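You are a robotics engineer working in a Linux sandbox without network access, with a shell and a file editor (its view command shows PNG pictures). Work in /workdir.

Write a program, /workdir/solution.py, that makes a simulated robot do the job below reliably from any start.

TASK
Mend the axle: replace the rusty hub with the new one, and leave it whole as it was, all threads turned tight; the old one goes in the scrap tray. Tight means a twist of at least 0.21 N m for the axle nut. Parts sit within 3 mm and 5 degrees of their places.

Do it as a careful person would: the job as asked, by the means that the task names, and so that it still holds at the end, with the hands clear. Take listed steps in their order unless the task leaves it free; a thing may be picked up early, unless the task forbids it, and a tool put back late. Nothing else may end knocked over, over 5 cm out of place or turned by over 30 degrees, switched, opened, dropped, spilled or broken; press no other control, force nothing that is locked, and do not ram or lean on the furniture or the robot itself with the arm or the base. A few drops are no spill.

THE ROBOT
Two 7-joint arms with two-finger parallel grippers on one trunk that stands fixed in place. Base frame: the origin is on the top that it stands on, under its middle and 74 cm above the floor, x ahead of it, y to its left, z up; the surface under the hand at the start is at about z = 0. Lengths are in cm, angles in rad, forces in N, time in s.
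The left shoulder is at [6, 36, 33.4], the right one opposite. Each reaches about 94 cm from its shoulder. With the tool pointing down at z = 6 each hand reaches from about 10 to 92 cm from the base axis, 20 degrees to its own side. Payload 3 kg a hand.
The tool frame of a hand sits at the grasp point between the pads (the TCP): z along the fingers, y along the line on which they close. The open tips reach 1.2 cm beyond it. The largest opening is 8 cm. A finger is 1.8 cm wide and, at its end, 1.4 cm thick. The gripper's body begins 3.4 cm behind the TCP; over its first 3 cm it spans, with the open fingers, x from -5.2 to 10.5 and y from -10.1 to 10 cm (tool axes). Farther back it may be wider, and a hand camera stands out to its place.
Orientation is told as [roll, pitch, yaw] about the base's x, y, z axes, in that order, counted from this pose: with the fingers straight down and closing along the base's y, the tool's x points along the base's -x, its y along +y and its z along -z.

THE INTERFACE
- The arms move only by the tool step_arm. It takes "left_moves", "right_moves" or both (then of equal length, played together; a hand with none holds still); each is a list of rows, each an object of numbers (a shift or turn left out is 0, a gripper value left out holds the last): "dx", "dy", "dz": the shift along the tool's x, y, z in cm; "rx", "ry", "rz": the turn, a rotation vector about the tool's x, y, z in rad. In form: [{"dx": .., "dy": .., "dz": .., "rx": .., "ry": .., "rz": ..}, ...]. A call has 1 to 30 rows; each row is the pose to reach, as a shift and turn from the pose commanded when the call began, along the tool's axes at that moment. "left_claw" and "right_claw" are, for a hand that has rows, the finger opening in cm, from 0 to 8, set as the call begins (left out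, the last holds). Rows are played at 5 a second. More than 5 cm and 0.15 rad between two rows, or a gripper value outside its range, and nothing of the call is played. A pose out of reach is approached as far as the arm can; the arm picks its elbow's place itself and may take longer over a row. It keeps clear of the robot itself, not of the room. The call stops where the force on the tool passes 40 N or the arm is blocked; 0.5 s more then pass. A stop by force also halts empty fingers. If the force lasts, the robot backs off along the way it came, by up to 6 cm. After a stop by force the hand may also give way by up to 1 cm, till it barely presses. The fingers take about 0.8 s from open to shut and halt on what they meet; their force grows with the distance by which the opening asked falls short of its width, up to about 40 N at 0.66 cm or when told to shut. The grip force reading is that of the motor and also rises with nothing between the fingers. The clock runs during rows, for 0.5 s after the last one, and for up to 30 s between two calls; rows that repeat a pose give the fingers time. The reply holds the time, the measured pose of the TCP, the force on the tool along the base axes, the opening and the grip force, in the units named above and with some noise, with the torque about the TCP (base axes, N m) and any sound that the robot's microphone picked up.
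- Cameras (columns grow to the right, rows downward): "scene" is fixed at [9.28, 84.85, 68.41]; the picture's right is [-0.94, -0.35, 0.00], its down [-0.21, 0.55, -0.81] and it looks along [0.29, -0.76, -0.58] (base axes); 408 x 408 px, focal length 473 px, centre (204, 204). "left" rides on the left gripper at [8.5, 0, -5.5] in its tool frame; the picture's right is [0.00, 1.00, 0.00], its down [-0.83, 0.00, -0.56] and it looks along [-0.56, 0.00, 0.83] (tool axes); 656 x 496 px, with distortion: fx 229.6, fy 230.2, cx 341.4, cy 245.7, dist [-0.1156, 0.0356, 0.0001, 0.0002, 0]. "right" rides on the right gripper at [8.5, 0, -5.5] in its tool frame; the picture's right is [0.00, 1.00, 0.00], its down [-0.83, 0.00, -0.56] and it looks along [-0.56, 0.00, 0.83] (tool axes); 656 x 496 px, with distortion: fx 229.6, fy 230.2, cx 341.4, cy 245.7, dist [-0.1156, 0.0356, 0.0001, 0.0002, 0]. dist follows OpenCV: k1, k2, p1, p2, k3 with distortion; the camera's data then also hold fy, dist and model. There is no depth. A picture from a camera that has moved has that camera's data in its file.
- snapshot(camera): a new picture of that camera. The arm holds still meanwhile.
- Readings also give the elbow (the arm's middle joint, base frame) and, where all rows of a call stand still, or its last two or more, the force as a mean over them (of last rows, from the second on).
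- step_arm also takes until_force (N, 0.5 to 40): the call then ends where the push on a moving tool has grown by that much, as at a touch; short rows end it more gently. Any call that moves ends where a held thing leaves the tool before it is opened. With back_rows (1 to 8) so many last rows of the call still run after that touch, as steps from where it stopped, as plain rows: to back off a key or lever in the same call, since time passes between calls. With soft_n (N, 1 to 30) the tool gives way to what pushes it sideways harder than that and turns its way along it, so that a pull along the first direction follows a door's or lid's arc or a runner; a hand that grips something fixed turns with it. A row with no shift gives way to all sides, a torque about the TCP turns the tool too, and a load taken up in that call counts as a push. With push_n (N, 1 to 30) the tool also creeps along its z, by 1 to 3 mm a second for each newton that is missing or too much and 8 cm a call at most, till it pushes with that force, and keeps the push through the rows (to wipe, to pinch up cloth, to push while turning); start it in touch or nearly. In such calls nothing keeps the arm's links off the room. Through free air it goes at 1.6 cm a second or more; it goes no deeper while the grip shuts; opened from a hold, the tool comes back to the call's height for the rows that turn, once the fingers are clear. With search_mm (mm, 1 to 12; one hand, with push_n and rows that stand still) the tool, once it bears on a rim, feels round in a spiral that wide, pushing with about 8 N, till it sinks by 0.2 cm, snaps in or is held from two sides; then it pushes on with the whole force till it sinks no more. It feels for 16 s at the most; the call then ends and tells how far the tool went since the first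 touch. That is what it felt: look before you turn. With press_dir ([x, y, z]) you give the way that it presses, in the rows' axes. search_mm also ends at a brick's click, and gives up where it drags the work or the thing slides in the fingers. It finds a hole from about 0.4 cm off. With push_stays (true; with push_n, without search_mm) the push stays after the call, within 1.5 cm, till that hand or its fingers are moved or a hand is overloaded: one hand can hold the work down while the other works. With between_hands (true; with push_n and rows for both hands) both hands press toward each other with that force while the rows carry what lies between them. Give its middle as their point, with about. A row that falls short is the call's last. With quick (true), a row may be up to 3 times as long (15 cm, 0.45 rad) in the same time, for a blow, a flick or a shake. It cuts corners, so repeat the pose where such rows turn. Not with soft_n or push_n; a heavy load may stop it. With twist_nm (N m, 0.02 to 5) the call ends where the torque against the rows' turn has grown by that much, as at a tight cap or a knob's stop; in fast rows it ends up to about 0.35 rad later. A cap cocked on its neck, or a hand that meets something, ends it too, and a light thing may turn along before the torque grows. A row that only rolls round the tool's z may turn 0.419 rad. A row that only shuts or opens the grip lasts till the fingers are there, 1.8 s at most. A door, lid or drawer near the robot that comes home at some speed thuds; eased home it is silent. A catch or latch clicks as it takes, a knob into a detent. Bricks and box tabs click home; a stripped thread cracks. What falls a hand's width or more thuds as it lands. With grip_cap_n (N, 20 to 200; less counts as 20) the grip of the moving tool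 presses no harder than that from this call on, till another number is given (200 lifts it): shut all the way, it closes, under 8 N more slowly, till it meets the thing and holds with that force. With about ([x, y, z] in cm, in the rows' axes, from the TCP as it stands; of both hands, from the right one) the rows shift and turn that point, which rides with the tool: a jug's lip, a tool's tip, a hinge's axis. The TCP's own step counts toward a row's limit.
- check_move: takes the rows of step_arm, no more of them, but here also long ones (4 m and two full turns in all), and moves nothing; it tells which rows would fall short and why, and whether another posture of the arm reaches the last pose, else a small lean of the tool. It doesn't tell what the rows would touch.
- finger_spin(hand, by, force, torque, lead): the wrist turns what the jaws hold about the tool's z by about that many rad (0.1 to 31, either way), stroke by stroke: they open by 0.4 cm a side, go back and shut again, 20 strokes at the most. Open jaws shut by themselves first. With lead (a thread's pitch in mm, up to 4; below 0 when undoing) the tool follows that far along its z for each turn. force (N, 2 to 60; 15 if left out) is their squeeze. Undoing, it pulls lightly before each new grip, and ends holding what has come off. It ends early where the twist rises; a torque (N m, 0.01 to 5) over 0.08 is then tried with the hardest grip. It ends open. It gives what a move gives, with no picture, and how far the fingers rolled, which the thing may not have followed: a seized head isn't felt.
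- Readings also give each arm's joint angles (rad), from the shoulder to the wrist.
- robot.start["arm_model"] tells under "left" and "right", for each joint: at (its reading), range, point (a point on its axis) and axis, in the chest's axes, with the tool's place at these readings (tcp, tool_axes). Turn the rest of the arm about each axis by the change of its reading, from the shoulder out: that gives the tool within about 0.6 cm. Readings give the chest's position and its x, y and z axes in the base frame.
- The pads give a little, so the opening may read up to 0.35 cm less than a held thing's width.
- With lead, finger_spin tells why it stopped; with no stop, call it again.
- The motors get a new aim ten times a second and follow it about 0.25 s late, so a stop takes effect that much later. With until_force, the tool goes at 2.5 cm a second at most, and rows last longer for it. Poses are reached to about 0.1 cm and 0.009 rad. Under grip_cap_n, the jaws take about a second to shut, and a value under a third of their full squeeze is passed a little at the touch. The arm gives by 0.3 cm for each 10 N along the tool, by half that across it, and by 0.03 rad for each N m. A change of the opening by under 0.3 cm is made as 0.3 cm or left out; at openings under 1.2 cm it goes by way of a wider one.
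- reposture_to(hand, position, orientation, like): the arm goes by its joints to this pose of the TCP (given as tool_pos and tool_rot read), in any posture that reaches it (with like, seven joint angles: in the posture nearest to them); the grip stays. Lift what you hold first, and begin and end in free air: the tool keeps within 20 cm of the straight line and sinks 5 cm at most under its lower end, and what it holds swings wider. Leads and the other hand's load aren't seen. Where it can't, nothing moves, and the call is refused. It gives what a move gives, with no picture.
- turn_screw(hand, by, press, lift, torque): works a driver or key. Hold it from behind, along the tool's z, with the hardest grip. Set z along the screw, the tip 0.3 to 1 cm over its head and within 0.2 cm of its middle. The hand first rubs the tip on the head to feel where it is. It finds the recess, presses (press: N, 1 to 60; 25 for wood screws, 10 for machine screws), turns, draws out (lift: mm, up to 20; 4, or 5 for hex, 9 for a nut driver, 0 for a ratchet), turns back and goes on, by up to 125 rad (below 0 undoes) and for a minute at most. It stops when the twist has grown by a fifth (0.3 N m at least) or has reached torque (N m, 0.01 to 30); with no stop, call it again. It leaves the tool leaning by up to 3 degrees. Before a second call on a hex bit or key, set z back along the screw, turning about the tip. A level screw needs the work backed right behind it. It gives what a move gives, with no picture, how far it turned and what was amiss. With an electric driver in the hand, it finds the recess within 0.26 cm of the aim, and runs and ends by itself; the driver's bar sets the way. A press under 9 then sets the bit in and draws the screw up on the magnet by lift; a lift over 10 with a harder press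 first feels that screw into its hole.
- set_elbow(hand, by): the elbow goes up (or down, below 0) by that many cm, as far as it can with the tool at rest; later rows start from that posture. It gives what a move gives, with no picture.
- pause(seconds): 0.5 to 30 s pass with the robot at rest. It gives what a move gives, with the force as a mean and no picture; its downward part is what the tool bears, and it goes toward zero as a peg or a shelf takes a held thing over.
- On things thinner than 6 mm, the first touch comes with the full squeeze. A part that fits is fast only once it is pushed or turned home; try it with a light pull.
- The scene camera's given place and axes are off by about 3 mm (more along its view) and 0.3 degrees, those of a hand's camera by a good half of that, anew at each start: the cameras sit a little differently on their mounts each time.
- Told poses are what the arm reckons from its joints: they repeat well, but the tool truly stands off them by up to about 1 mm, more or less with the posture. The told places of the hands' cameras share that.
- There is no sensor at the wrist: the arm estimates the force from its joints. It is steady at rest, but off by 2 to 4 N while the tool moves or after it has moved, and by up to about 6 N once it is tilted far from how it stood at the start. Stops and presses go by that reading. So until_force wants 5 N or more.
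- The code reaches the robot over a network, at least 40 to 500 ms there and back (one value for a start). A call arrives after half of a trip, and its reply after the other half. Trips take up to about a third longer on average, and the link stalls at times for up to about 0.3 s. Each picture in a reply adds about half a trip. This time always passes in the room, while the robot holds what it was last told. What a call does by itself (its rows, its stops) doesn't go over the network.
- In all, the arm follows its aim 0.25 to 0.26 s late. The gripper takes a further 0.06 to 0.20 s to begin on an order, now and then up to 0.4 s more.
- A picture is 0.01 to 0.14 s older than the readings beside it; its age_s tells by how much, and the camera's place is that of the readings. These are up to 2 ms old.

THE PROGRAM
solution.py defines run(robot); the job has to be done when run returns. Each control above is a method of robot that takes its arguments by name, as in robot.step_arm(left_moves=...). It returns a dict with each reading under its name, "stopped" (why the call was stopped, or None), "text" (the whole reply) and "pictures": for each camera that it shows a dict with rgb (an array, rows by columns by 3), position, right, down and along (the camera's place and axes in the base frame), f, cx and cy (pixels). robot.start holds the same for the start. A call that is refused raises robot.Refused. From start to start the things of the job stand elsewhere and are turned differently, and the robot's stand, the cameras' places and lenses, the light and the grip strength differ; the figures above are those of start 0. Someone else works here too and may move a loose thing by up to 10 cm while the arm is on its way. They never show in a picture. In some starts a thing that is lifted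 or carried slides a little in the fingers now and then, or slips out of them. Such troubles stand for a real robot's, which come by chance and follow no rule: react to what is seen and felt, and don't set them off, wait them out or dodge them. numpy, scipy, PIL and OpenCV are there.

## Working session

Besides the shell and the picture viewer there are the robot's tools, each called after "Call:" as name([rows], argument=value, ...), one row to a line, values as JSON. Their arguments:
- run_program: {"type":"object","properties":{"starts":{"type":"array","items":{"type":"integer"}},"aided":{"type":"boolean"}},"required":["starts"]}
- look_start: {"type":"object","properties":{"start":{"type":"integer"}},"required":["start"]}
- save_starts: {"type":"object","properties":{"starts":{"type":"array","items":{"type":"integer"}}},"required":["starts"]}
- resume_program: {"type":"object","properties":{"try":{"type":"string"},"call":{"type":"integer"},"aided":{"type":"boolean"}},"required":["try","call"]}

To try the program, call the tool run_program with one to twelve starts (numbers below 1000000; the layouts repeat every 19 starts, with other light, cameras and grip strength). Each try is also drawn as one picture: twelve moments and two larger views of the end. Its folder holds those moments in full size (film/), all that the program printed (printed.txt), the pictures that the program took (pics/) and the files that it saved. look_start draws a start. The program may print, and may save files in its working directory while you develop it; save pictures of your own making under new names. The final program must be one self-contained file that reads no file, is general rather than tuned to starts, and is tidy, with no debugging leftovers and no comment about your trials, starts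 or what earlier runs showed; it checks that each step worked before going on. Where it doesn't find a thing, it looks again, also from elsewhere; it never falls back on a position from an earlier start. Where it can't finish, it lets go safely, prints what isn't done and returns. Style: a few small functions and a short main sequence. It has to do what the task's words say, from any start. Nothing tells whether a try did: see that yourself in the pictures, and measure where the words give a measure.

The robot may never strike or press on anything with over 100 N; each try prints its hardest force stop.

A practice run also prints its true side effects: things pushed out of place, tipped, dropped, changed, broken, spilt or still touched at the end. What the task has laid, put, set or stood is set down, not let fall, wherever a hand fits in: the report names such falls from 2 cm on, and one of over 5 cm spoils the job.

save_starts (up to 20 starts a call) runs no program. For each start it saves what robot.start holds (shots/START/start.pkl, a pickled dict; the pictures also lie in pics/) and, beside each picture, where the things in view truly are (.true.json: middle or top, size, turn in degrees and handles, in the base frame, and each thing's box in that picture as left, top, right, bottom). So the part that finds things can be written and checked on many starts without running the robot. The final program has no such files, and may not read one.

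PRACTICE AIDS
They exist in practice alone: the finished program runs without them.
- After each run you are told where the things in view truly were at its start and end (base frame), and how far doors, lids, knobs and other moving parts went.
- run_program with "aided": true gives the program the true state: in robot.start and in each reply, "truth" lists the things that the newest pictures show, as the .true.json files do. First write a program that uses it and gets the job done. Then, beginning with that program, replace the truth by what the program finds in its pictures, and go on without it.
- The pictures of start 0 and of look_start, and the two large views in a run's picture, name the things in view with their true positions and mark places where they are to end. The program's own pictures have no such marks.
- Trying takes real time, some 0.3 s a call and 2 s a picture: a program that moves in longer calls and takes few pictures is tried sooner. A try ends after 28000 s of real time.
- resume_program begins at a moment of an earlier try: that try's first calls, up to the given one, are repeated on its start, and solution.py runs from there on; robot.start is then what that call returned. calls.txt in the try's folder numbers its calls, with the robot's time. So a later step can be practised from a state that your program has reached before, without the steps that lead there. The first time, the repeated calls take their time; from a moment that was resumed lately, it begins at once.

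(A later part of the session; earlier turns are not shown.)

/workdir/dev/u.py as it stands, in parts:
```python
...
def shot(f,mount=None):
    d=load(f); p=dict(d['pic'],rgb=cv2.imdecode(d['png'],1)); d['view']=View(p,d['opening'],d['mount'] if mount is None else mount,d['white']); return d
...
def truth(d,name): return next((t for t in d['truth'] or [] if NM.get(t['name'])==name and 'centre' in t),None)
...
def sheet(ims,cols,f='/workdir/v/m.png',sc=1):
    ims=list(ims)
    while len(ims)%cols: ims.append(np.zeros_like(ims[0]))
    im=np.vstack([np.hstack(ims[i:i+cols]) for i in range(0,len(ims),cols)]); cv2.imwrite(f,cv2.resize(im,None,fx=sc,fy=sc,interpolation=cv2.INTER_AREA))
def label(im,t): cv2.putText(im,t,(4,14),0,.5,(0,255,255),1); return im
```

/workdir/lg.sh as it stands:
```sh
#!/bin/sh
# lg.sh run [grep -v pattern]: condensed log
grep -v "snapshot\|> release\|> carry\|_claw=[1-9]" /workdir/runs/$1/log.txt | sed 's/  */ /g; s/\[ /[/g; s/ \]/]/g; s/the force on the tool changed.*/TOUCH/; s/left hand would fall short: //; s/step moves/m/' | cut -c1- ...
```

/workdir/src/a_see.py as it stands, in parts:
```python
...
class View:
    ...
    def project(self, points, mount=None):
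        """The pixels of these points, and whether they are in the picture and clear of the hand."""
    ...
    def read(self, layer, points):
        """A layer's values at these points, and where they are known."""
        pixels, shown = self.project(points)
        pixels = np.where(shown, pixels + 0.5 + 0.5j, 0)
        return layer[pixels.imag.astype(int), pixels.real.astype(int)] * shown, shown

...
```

```bash
cd /workdir; ./lg.sh 024_start4 200 | tail -32; echo; ./lg.sh 024_start9 200 | tail -32; echo; ./lg.sh 024_start36 200 | tail -14;  grep -h "TRUE\|POSE" runs/024_start{1,12,25,36}/log.txt | cut -c1-150
```

```text
 22 44.5 axle [34.96 4.02 -0.02] [0.09 0.01 -0.02] [0.03 0.03 0.23 0. -0. -0.]
 25 47.8 m=2 [35.02 3.99 18.98] [0. 0. -0.78] F [0. -0. 1.] op 7.5 
 26 47.8 axle [34.96 3.99 -0.01] [-0. -0.03 0.] 
 26 47.8 measure cap True m=0.51 at [34.97 3.97 13.62] yaw 0 tilt 1 ERR [-0.03 -0.03 -0.08] true tilt 0 yaw -90.0
 27 51.4 m=12 force=8 [34.98 4. 14.12] [0. 0. -0.78] F [0. 1. 2.] op 7.5 
 28 51.4 axle [34.98 4.02 0.01] [0.03 0.03 0.03] 
 28 51.4 measure cap True m=0.57 at [34.99 4.01 13.66] yaw 0 tilt 0 ERR [-0.01 0.01 -0.04] true tilt 0 yaw -90.0
 29 53.7 m=1 _claw=0 [35.01 4.03 14.12] [0. 0. -0.78] F [3. 3. 1.] op 4.52 
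 30 56.0 m=8 [34.97 3.99 15.08] [0. 0. -0.78] F [1. 0. -1.] op 4.52 heard: pop
 31 57.5 m=4 [34.95 3.99 19.19] [0. 0. -0.78] F [1. -1. -1.] op 4.54 
 33 62.2 m=19 [17.02 3.17 4.99] [-0. 0.95 -1.38] F [-1. 2. 3.] op 4.54 q [0.8 0.6 0.5 2.2 -0.3 1.4 0.2] 
 34 65.1 m=14 force=8 [17.05 3.11 3.43] [-0.01 0.95 -1.38] F [0. 2. 3.] op 4.54 q [0.8 0.6 0.4 2.2 -0.3 1.4 0.2] TOUCH
 36 68.1 m=4 [17. 3.08 9.41] [-0.01 0.95 -1.38] F [0. 2. 0.] op 6.14 
 37 70.7 paus conds=2 [17. 3.08 9.4] [-0.01 0.95 -1.38] F [0. 2. -0.] op 6.14 q [0.8 0.5 0.5 2.2 -0.3 1.5 0.1] 
 39 73.0 m=7 [17.79 1.1 26.01] [-0. 0.6 -1.24] F [-1. 2. 0.] op 6.14 
 41 73.0 TRUE {'name': 'dust cap', 'centre': [20.9, 6.7, 2.4], 'size': [4.7, 4.7, 4.4], 'yaw': -167.0, 'tilt': 90, 'foot_top_z': [-0.6, 5.3]}
 43 75.8 m=6 [21.07 4.2 13.04] [0.01 0.6 -1.5] F [-0. 1. 2.] op 6.14 
 44 75.8 POSE [0.2 -0.98 0.] -1.3680905438649869
 46 78.6 m=8 [30.76 14.01 25.98] [0. 0.6 -0.72] F [-1. 1. 1.] op 6.14 
 49 81.4 m=8 [21.04 4.2 12.99] [0. 0.6 -1.5] F [1. 1. 1.] op 6.14 
 52 85.8 m=16 [20.87 6.74 9.09] [0. 0. 0.1] F [0. 0. -0.] op 6.14 q [0.5 -0. 0.6 2.9 0.1 0.2 1.1] 
 55 89.2 m=11 [20.95 6.7 8.98] [-0. -0. -1.1] F [2. -0. -1.] op 6.14 
 58 92.7 m=11 [20.96 6.68 8.96] [-0.01 -0. -2.3] F [0. -1. 0.] op 6.14 
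 61 96.0 m=11 [20.94 6.72 8.96] [0. 0. 2.79] F [-0. 1. 0.] op 6.14 
 63 96.0 check: NO row 2, 3 (row 2: the arm would meet the robot's body; short by 0.1 cm and 0.175 rad; another posture o
 66 102.5 m=20 [20.85 6.68 7.34] [0.01 -0.4 -1.37] F [1. -1. 0.] op 7.55 q [0.9 0.1 0.3 2.7 2.7 0.1 -2.9] 
 68 106.1 m=13 force=8 [20.87 6.71 2.33] [0. -0.4 -1.37] F [2. -0. 0.] op 7.55 q [1.1 0.3 0. 2.6 2.8 0.2 -3.] 
 70 108.2 m=1 _claw=0 [20.86 6.71 2.35] [0. -0.4 -1.37] F [1. -0. 0.] op 4.56 
 71 109.3 m=2 [20.84 6.72 3.8] [0. -0.4 -1.37] F [2. -0. -3.] op 4.56 
 74 111.8 m=20 [19.53 5.56 10.92] [0. 0.05 -1.51] F [0. 2. -1.] op 4.56 q [0.7 0.4 0.6 2.4 2.8 -0.6 -3.1] left hand out of reach, approached as far as the arm can: ro
 74 111.8 SETBACK the arm did not get there
 74 111.8 END cpu 11.818279268

 6 11.6 m=10 [45.04 -12.01 36.] [-0. 0.6 -0.8] F [0. -1. -1.] op 7.99 
 8 13.9 m=8 [26.05 5.08 36.02] [0. 0.6 -1.] F [1. -0. -1.] op 7.99 
 10 16.4 m=8 [30. 30.01 35.98] [-0. 0.6 -0.2] F [1. -1. 0.] op 7.99 
 11 16.4 refine tray 0.91 [19.86 -9.82 0.24] tilt 0->0
 11 16.4 refine new hub 0.70 [33.34 40.96 2.62] tilt 0->0
 11 16.4 refine rusty hub 0.41 [29.95 19.16 8.78] tilt 0->0
 11 16.4 > take cap at [29.95 19.16 13.7] yaw 0 tilt 0 ERR [-0.05 0.16 0.] true tilt 0 yaw -90.0
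 12 27.6 m=12 [32.06 59.98 48.03] [0. 0. 0.7] F [0. -1. 0.] op 7.99 
 12 27.6 > calibrate 
 13 33.0 stepR moves=24 [30.29 7.93 24.86] [0. 0.47 0.89] F [-0. 1. -1.] op 7.99 q [0.8 0.2 0.2 1.9 0. 1.4 0.2] 
 14 34.6 stepR moves=5 [29.94 19.12 20.99] [0. 0.56 1.16] F [-0. 0. 0.] op 7.99 
 16 37.9 stepR moves=13 [30.02 19.14 21.04] [0. 0. -0.04] F [-1. -1. 2.] op 7.99 q [1.1 0.3 0.1 2. -0. 0.8 1.2] 
 18 43.5 stepR moves=24 [29.98 19.13 21.05] [0. 0. 2.81] F [1. 1. -0.] op 7.99 q [0.7 0.3 0.5 2. -0.2 0.9 -1.5] 
 19 44.9 stepR moves=4 [29.98 19.11 21.02] [0. 0. -3.12] F [1. 1. -1.] op 7.99 
 21 47.6 stepR moves=10 [29.97 19.19 21.] [0. -0. 2.16] F [0. 1. 1.] op 7.99 
 23 50.3 stepR moves=10 [29.92 19.21 20.98] [-0. 0. 1.16] F [1. 0. 1.] op 7.99 
 24 50.3 axle [30.08 19.04 0.09] [0.13 -0.12 0.09] [-0.03 -0.03 0.21 0. -0. -0.]
 27 53.1 stepR moves=2 [30.11 18.99 19.06] [-0. 0. 1.17] F [0. 1. -0.] op 7.49 
 28 53.1 axle [30.06 19.03 0.09] [-0.01 -0.01 0.] 
 28 53.1 measure cap True m=0.48 at [30.06 19.02 13.79] yaw 0 tilt 0 ERR [0.06 0.02 0.09] true tilt 0 yaw -90.0
 29 56.4 stepR moves=12 force=8 [30.13 18.99 14.29] [-0. 0. 1.17] F [2. 1. 0.] op 7.49 
 30 56.4 axle [30.08 19.02 0.08] [0.02 -0.01 -0.01] 
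 30 56.4 measure cap True m=0.48 at [30.09 19.02 13.77] yaw -0 tilt 0 ERR [0.09 0.02 0.07] true tilt 0 yaw -90.0
 31 58.4 stepR moves=1 _claw=0 [30.02 19.05 14.29] [0. -0. 1.18] F [-1. 1. -0.] op 4.63 
 32 60.5 stepR moves=8 [30.1 19.06 15.27] [0. -0. 1.18] F [0. 1. -0.] op 4.63 heard: pop
 33 61.7 stepR moves=3 [30.04 19.08 19.29] [0. -0. 1.18] F [1. 1. -0.] op 4.66 
 34 61.7 check: NO right hand would fall short: row 2, 3, 4 (row 2: the arm would meet the other arm; short by 7.3 cm and 0.646 rad; no clear posture
 35 61.7 check: NO right hand would fall short: row 2, 3, 4, 5, 6 (row 2: the arm would meet the other arm; short by 1.7 cm and 0.244 rad; no clear p
 36 61.7 check: NO right hand would fall short: row 2, 3, 4, 5 (row 2: the arm would meet the other arm; short by 1.7 cm and 0.279 rad; another postu
 37 61.7 check: NO right hand would fall short: row 3, 4, 5 (row 3: the arm would meet the other arm; short by 3.9 cm and 0.716 rad; another posture 
 37 61.7 SETBACK the hand cannot get to its place
 37 61.7 END cpu 10.440430367

120 178.7 TRUE {'name': 'dust cap', 'centre': [18.6, 4.0, 2.4], 'size': [4.7, 4.7, 4.4], 'yaw': 145.0, 'tilt': 90, 'foot_top_z': [-0.9, 5.6]}
122 181.4 m=6 [19.5 1.66 12.97] [0. 0.6 -1.2] F [-1. 0. -1.] op 6.24 
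123 181.4 POSE [-0.56 -0.83 0.] -2.1630705312737546
125 184.2 m=8 [28.3 11.21 25.96] [-0. 0.6 -0.84] F [-1. 1. 1.] op 6.24 
128 187.1 m=8 [19.57 1.63 12.99] [0. 0.6 -1.19] F [-0. 0. 1.] op 6.24 
131 191.0 m=13 [18.6 3.96 9.01] [-0.01 0. 0.01] F [-1. -1. -0.] op 6.24 q [-0.8 -0. 2. 2.9 0. 0.2 1.2] 
134 194.7 m=12 [18.65 4. 9.04] [0. -0. -1.2] F [0. -1. 1.] op 6.24 
137 198.1 m=11 [18.63 4.01 8.97] [-0. -0. -2.4] F [1. -1. 0.] op 6.24 
140 201.7 m=11 [18.62 3.98 8.99] [0. 0. 2.68] F [-1. -0. 0.] op 6.24 
142 201.7 check: NO row 5, 6 (row 5: joint 3, 7 at its end (1 is at the shoulder); short by 0.2 cm and 0.454 rad; another 
143 201.7 check: NO row 5, 6 (row 5: joint 3, 7 at its end (1 is at the shoulder); short by 0.2 cm and 0.454 rad; another 
146 207.7 m=16 [18.56 3.97 8.98] [-0. 0.61 -2.16] F [-2. 0. -0.] op 7.53 q [-0.6 -0.4 2. 2.6 -0.1 0.8 -0.7] left hand out of reach, approached as far as the arm can: ro
146 207.7 SETBACK the arm did not get there
146 207.7 END cpu 13.516842814
 42   74.3 TRUE {'name': 'dust cap', 'centre': [50.2, -0.9, 2.4], 'size': [4.7, 4.7, 4.4], 'yaw': 169.0, 'tilt': 90, 'foot_top_z': [-1.0, 5.7]}
 45   77.0 POSE [-0.19 -0.98  0.  ] -1.7596429098587512
 83  124.7 TRUE {'name': 'dust cap', 'centre': [50.4, 0.0, 2.2], 'size': [4.7, 4.7, 4.4], 'yaw': 125.0, 'tilt': 180, 'foot_top_z': [0.0, 4.5]}
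121  174.1 TRUE {'name': 'dust cap', 'centre': [49.1, 1.1, 2.4], 'size': [4.7, 4.7, 4.4], 'yaw': -145.0, 'tilt': 90, 'foot_top_z': [-0.9, 5.7]}
124  176.8 POSE [ 0.56 -0.83  0.  ] -0.9804475322683942
162  226.9 TRUE {'name': 'dust cap', 'centre': [49.1, 1.5, 2.2], 'size': [4.7, 4.7, 4.4], 'yaw': -90.0, 'tilt': 0, 'foot_top_z': [0.0, 4.5]}
 41   68.9 TRUE {'name': 'dust cap', 'centre': [55.3, 3.4, 2.4], 'size': [4.7, 4.7, 4.4], 'yaw': 168.0, 'tilt': 90, 'foot_top_z': [-1.0, 5.7]}
 44   71.0 POSE [-0.2  -0.98  0.  ] -1.7734311633570494
 82  114.7 TRUE {'name': 'dust cap', 'centre': [55.3, 3.0, 2.2], 'size': [4.7, 4.7, 4.4], 'yaw': 123.0, 'tilt': 180, 'foot_top_z': [0.0, 4.5]}
119  158.5 TRUE {'name': 'dust cap', 'centre': [54.1, 4.2, 2.4], 'size': [4.7, 4.7, 4.4], 'yaw': -144.0, 'tilt': 90, 'foot_top_z': [-0.9, 5.7]}
122  160.6 POSE [ 0.56 -0.83  0.  ] -0.9784972866528198
159  204.5 TRUE {'name': 'dust cap', 'centre': [55.4, 2.6, 2.2], 'size': [4.7, 4.7, 4.4], 'yaw': 39.0, 'tilt': 0, 'foot_top_z': [0.0, 4.5]}
 41   68.3 TRUE {'name': 'dust cap', 'centre': [47.8, -2.3, 2.4], 'size': [4.7, 4.7, 4.4], 'yaw': 169.0, 'tilt': 90, 'foot_top_z': [-1.0, 5.7]}
 44   70.4 POSE [-0.2  -0.98  0.  ] -1.7670709037546914
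 82  114.7 TRUE {'name': 'dust cap', 'centre': [48.0, -1.5, 2.2], 'size': [4.7, 4.7, 4.4], 'yaw': 123.0, 'tilt': 180, 'foot_top_z': [0.0, 4.5]}
120  163.5 TRUE {'name': 'dust cap', 'centre': [47.0, -2.3, 2.4], 'size': [4.7, 4.7, 4.4], 'yaw': -78.0, 'tilt': 90, 'foot_top_z': [-0.9, 5.6]}
123  167.5 POSE [0.98 0.2  0.  ] 0.19763581250453544
161  210.2 TRUE {'name': 'dust cap', 'centre': [48.4, -1.8, 2.2], 'size': [4.7, 4.7, 4.4], 'yaw': 41.0, 'tilt': 0, 'foot_top_z': [0.0, 4.5]}
 41   72.8 TRUE {'name': 'dust cap', 'centre': [17.2, 2.7, 2.4], 'size': [4.7, 4.7, 4.4], 'yaw': -168.0, 'tilt': 90, 'foot_top_z': [-1.0, 5.7]}
 44   75.7 POSE [ 0.2  -0.98  0.  ] -1.3686475952912458
 82  126.3 TRUE {'name': 'dust cap', 'centre': [16.9, 2.8, 2.2], 'size': [4.7, 4.7, 4.4], 'yaw': 124.0, 'tilt': 180, 'foot_top_z': [0.0, 4.5]}
120  178.7 TRUE {'name': 'dust cap', 'centre': [18.6, 4.0, 2.4], 'size': [4.7, 4.7, 4.4], 'yaw': 145.0, 'tilt': 90, 'foot_top_z': [-0.9, 5.6]}
123  181.4 POSE [-0.56 -0.83  0.  ] -2.1630705312737546
```

```bash
cd /workdir && cat > dev/t9.py <<'E'
exec(open('/workdir/dev/u.py').read())
ims=[]
for run in sys.argv[1:]:
  for f in sorted(glob.glob(f'/workdir/runs/{run}/v*.pkl')):
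    d=shot(f); t=truth(d,'cap'); v=d['view']
    if d['who'] not in ('lying','upturned','upright') or not t: continue
    px,sh=v.project(np.array(t['centre'])); r=np.linalg.norm(v.eye-t['centre']); h=int(230*4.5/r)
    im=cv2.getRectSubPix(np.ascontiguousarray(v.picture['rgb'][...,::-1]),(2*h,2*h),(px.real,px.imag))
    ims.append(label(cv2.resize(im,(130,130),interpolation=cv2.INTER_AREA),f"{f[-7:-4]} {t['tilt']}"))
sheet(ims,12)
E
python3 dev/t9.py 024_start1 024_start12 024_start25
```

```text
(no output)
```

View /workdir/v/m.png

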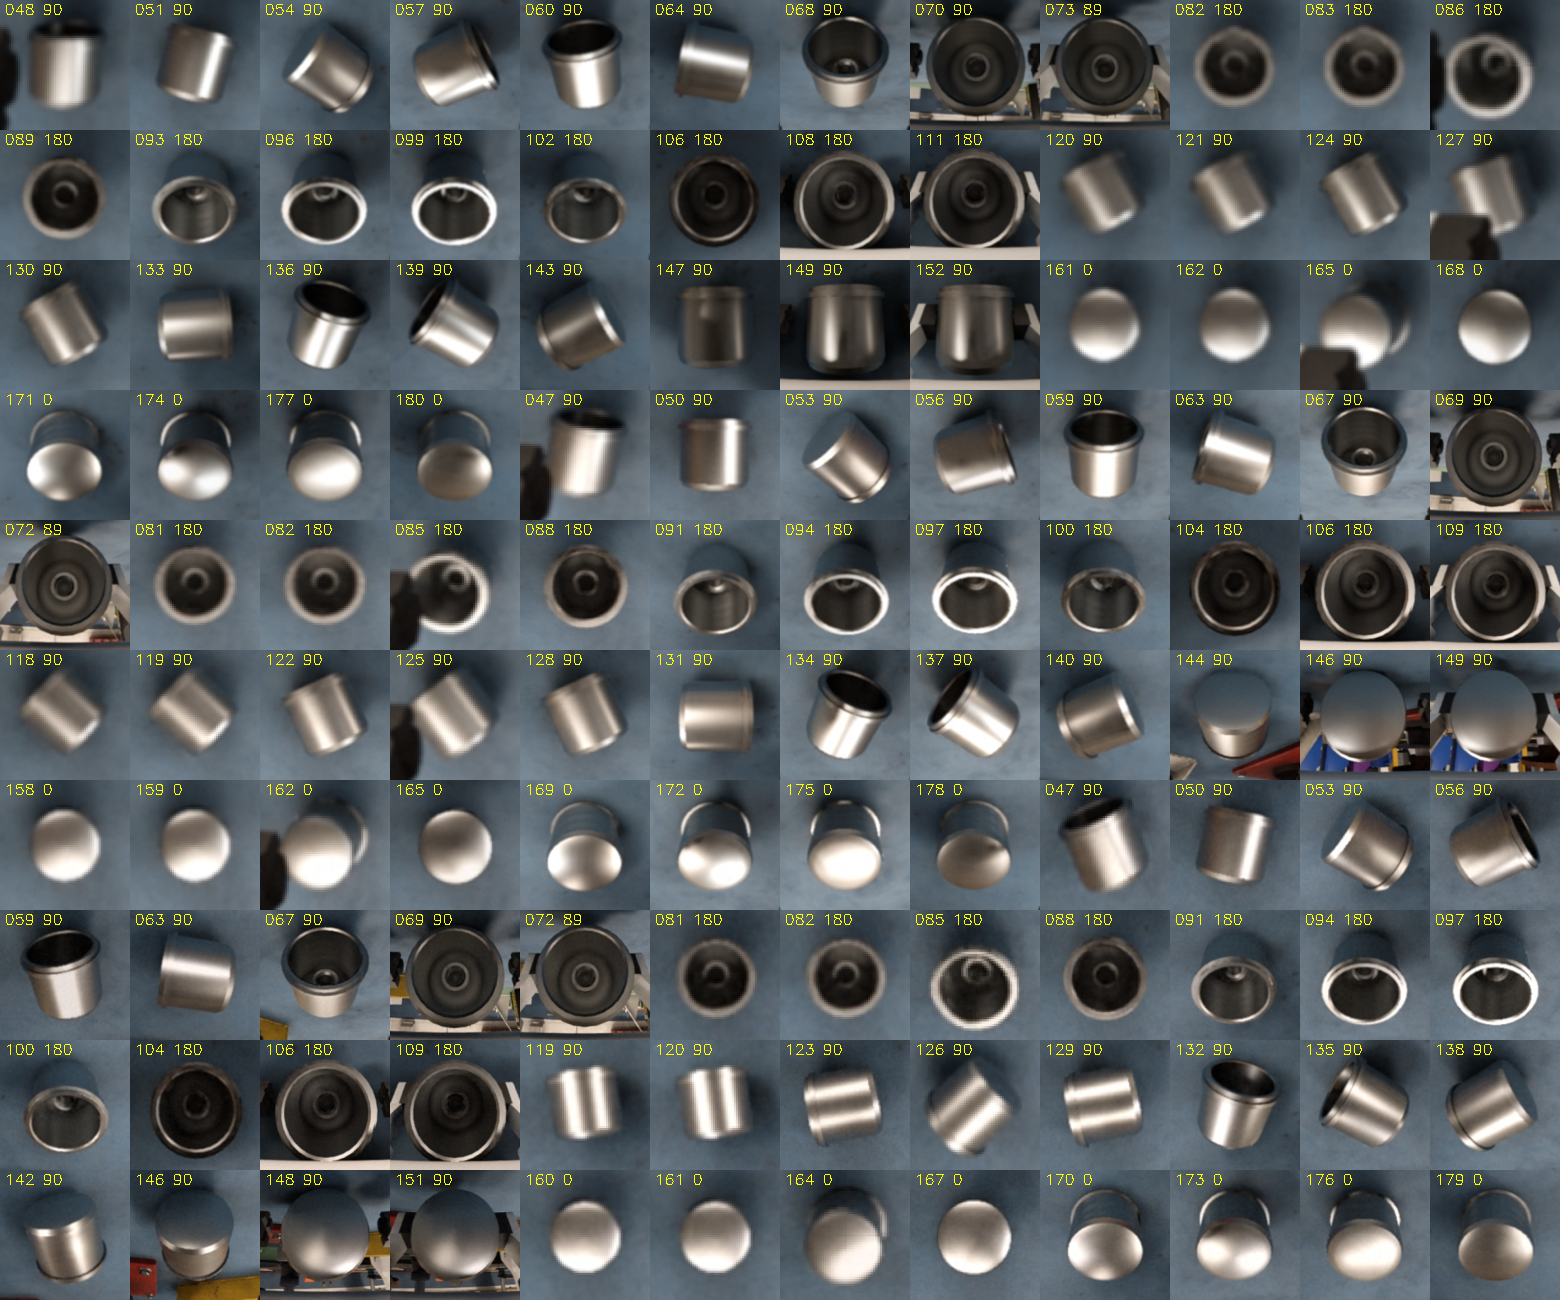

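```bash
cd /workdir && grep -h " q \[" runs/024_start36/log.txt | sed 's/  */ /g; s/F \[[^]]*\]//' | cut -c1-140; grep -h "check: NO" runs/024_start9/log.txt | cut -c1-250; grep -h "set_" runs/024_start{1,12,25,4}/log.txt | sed 's/  */ /g; s/F \[[^]]*\]//' | cut -c1-140
```

```text
 16 36.8 step moves=24 [34.91 3.91 20.96] [ 0. 0. -2.49]  op 8.0 q [ 0.7 -0.2 0.2 2.6 0. 0.7 -1.7] 
 33 62.2 step moves=19 [17.08 3.09 5.04] [-0. 0.95 -1.37]  op 4.52 q [ 0.8 0.6 0.4 2.2 -0.3 1.4 0.2] 
 34 65.0 step moves=14 force=8 [17.11 3.09 3.53] [-0. 0.95 -1.37]  op 4.52 q [ 0.8 0.6 0.4 2.2 -0.3 1.4 0.2] the force on the tool changed b
 37 70.3 paus conds=2 [17.08 3.1 9.51] [-0. 0.95 -1.37]  op 6.12 q [ 0.8 0.5 0.5 2.2 -0.2 1.5 0.1] 
 52 85.2 step moves=13 [17.21 2.72 9.05] [-0. -0. -0.04]  op 6.12 q [ 0.7 0. 0.5 2.9 -0. 0.2 1.2] 
 65 102.3 step moves=21 [17.21 2.68 7.39] [-0. -0.4 -1.37]  op 7.53 q [ 1.2 0.2 0.1 2.6 2.9 0. -3. ] 
 67 105.9 step moves=13 force=8 [17.23 2.69 2.33] [-0. -0.4 -1.37]  op 7.53 q [ 1.4 0.3 -0.1 2.6 2.9 0.2 -2.9] 
 73 114.0 step moves=13 [17.02 3.53 4.27] [ 0. 0.9 -1.76]  op 4.52 q [ 2.1 0.6 -0.7 2.3 0.1 1.2 -0.5] 
 74 115.5 set_ by=20 [17.01 3.52 4.24] [ 0. 0.9 -1.76]  op 4.52 q [ 1.8 0.5 -0.4 2.3 -0.1 1.2 -0.3] 
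 75 118.4 step moves=14 force=8 [17.02 3.43 2.63] [ 0.01 0.9 -1.76]  op 4.52 q [ 1.8 0.6 -0.4 2.3 -0.1 1.2 -0.3] the force on the tool chang
 78 123.8 paus conds=2 [17.03 3.47 8.1 ] [ 0.01 0.9 -1.76]  op 6.12 q [ 1.8 0.4 -0.4 2.3 -0.1 1.3 -0.3] 
 90 136.5 step moves=17 [16.9 2.79 9.04] [ 0. 0. -0.05]  op 6.12 q [ 1.6 0. -0.3 2.9 0. 0.3 1.2] 
 93 141.0 step moves=16 [16.89 2.79 9.01] [-0. 0. -1.25]  op 6.12 q [ 1.8 0. -0.6 2.9 0.1 0.3 -0. ] 
103 155.4 step moves=24 [16.89 2.84 6.99] [ 0.01 0.9 -1.57]  op 7.53 q [ 1.5 0.5 -0.2 2.2 -0.1 1.3 -0.2] 
105 159.0 step moves=13 force=8 [16.93 2.79 2.09] [ 0.01 0.9 -1.57]  op 7.53 q [ 1.5 0.6 -0.1 2.2 -0.1 1.2 -0.1] 
111 166.2 step moves=13 [17.04 3.42 4.22] [-0. -0.4 -2.16]  op 4.64 q [ 0.2 0.5 0.7 2.9 -0.4 -0.3 -1. ] 
112 167.2 set_ by=20 [17. 3.49 4.21] [-0. -0.4 -2.16]  op 4.64 q [ 0.2 0.5 0.7 2.9 -0.4 -0.3 -1. ] 
113 169.8 step moves=14 force=8 [16.97 3.51 2.73] [-0. -0.4 -2.16]  op 4.64 q [ 0.3 0.5 0.6 2.9 -0.3 -0.3 -1. ] the force on the tool change
116 175.1 paus conds=2 [17.08 3.45 8.7 ] [-0. -0.4 -2.16]  op 6.24 q [-0.3 0.4 1.2 3. -0.6 -0.1 -0.8] 
118 178.7 step moves=13 [17.78 1.15 26.07] [ 0. 0.6 -1.24]  op 6.24 q [-0.9 0.1 2.2 2.3 -0.1 1.5 0.1] 
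131 191.0 step moves=13 [18.6 3.96 9.01] [-0.01 0. 0.01]  op 6.24 q [-0.8 -0. 2. 2.9 0. 0.2 1.2] 
146 207.7 step moves=16 [18.56 3.97 8.98] [-0. 0.61 -2.16]  op 7.53 q [-0.6 -0.4 2. 2.6 -0.1 0.8 -0.7] left hand out of reach, approached as
 34   61.7   check: NO right hand would fall short: row 2, 3, 4 (row 2: the arm would meet the other arm; short by 7.3 cm and 0.646 rad; no clear posture
 35   61.7   check: NO right hand would fall short: row 2, 3, 4, 5, 6 (row 2: the arm would meet the other arm; short by 1.7 cm and 0.244 rad; no clear p
 36   61.7   check: NO right hand would fall short: row 2, 3, 4, 5 (row 2: the arm would meet the other arm; short by 1.7 cm and 0.279 rad; another postu
 37   61.7   check: NO right hand would fall short: row 3, 4, 5 (row 3: the arm would meet the other arm; short by 3.9 cm and 0.716 rad; another posture 
 63 98.7 set_ by=20 [50.23 -0.9 9. ] [ 0. 0. -3.1]  op 6.14 q [ 0.4 0.5 0.3 2.1 -0.3 0.6 -2.2] 
 92 136.2 set_ by=20 [50.44 0.07 8.96] [ 0. -0. 0.52]  op 6.14 q [ 0.8 0.5 -0.1 2.1 0.1 0.6 1.1] 
142 198.7 set_ by=20 [49.09 1.1 9.04] [ 0. -0.01 -3.08]  op 6.25 q [ 0.2 0.5 0.5 2.2 -0.4 0.6 -2.1] 
 62 91.2 set_ by=20 [55.33 3.43 9.01] [ 0.01 0. -2.98]  op 6.15 q [ 0.2 0.5 0.4 2.1 -0.3 0.6 -2.2] 
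168 215.2 set_ by=20 [55.4 2.66 8.98] [0. 0. 0.6]  op 6.17 q [ 0.9 0.5 -0.3 2. 0.3 0.6 1. ] 
 62 90.5 set_ by=20 [47.85 -2.25 9.03] [0. 0. 3.14]  op 6.14 q [ 0.3 0.5 0.4 2.1 -0.4 0.6 -2.2] 
112 152.3 set_ by=20 [48. -1.02 4.2 ] [-0.01 -0.4 0.2 ]  op 4.64 q [ 1.1 0.6 -0.4 2.2 -0.8 0.2 1.7] 
141 187.4 set_ by=20 [47.04 -2.27 8.98] [0. 0. 3.13]  op 6.24 q [ 0.3 0.5 0.4 2.2 -0.4 0.6 -2.2] 
```

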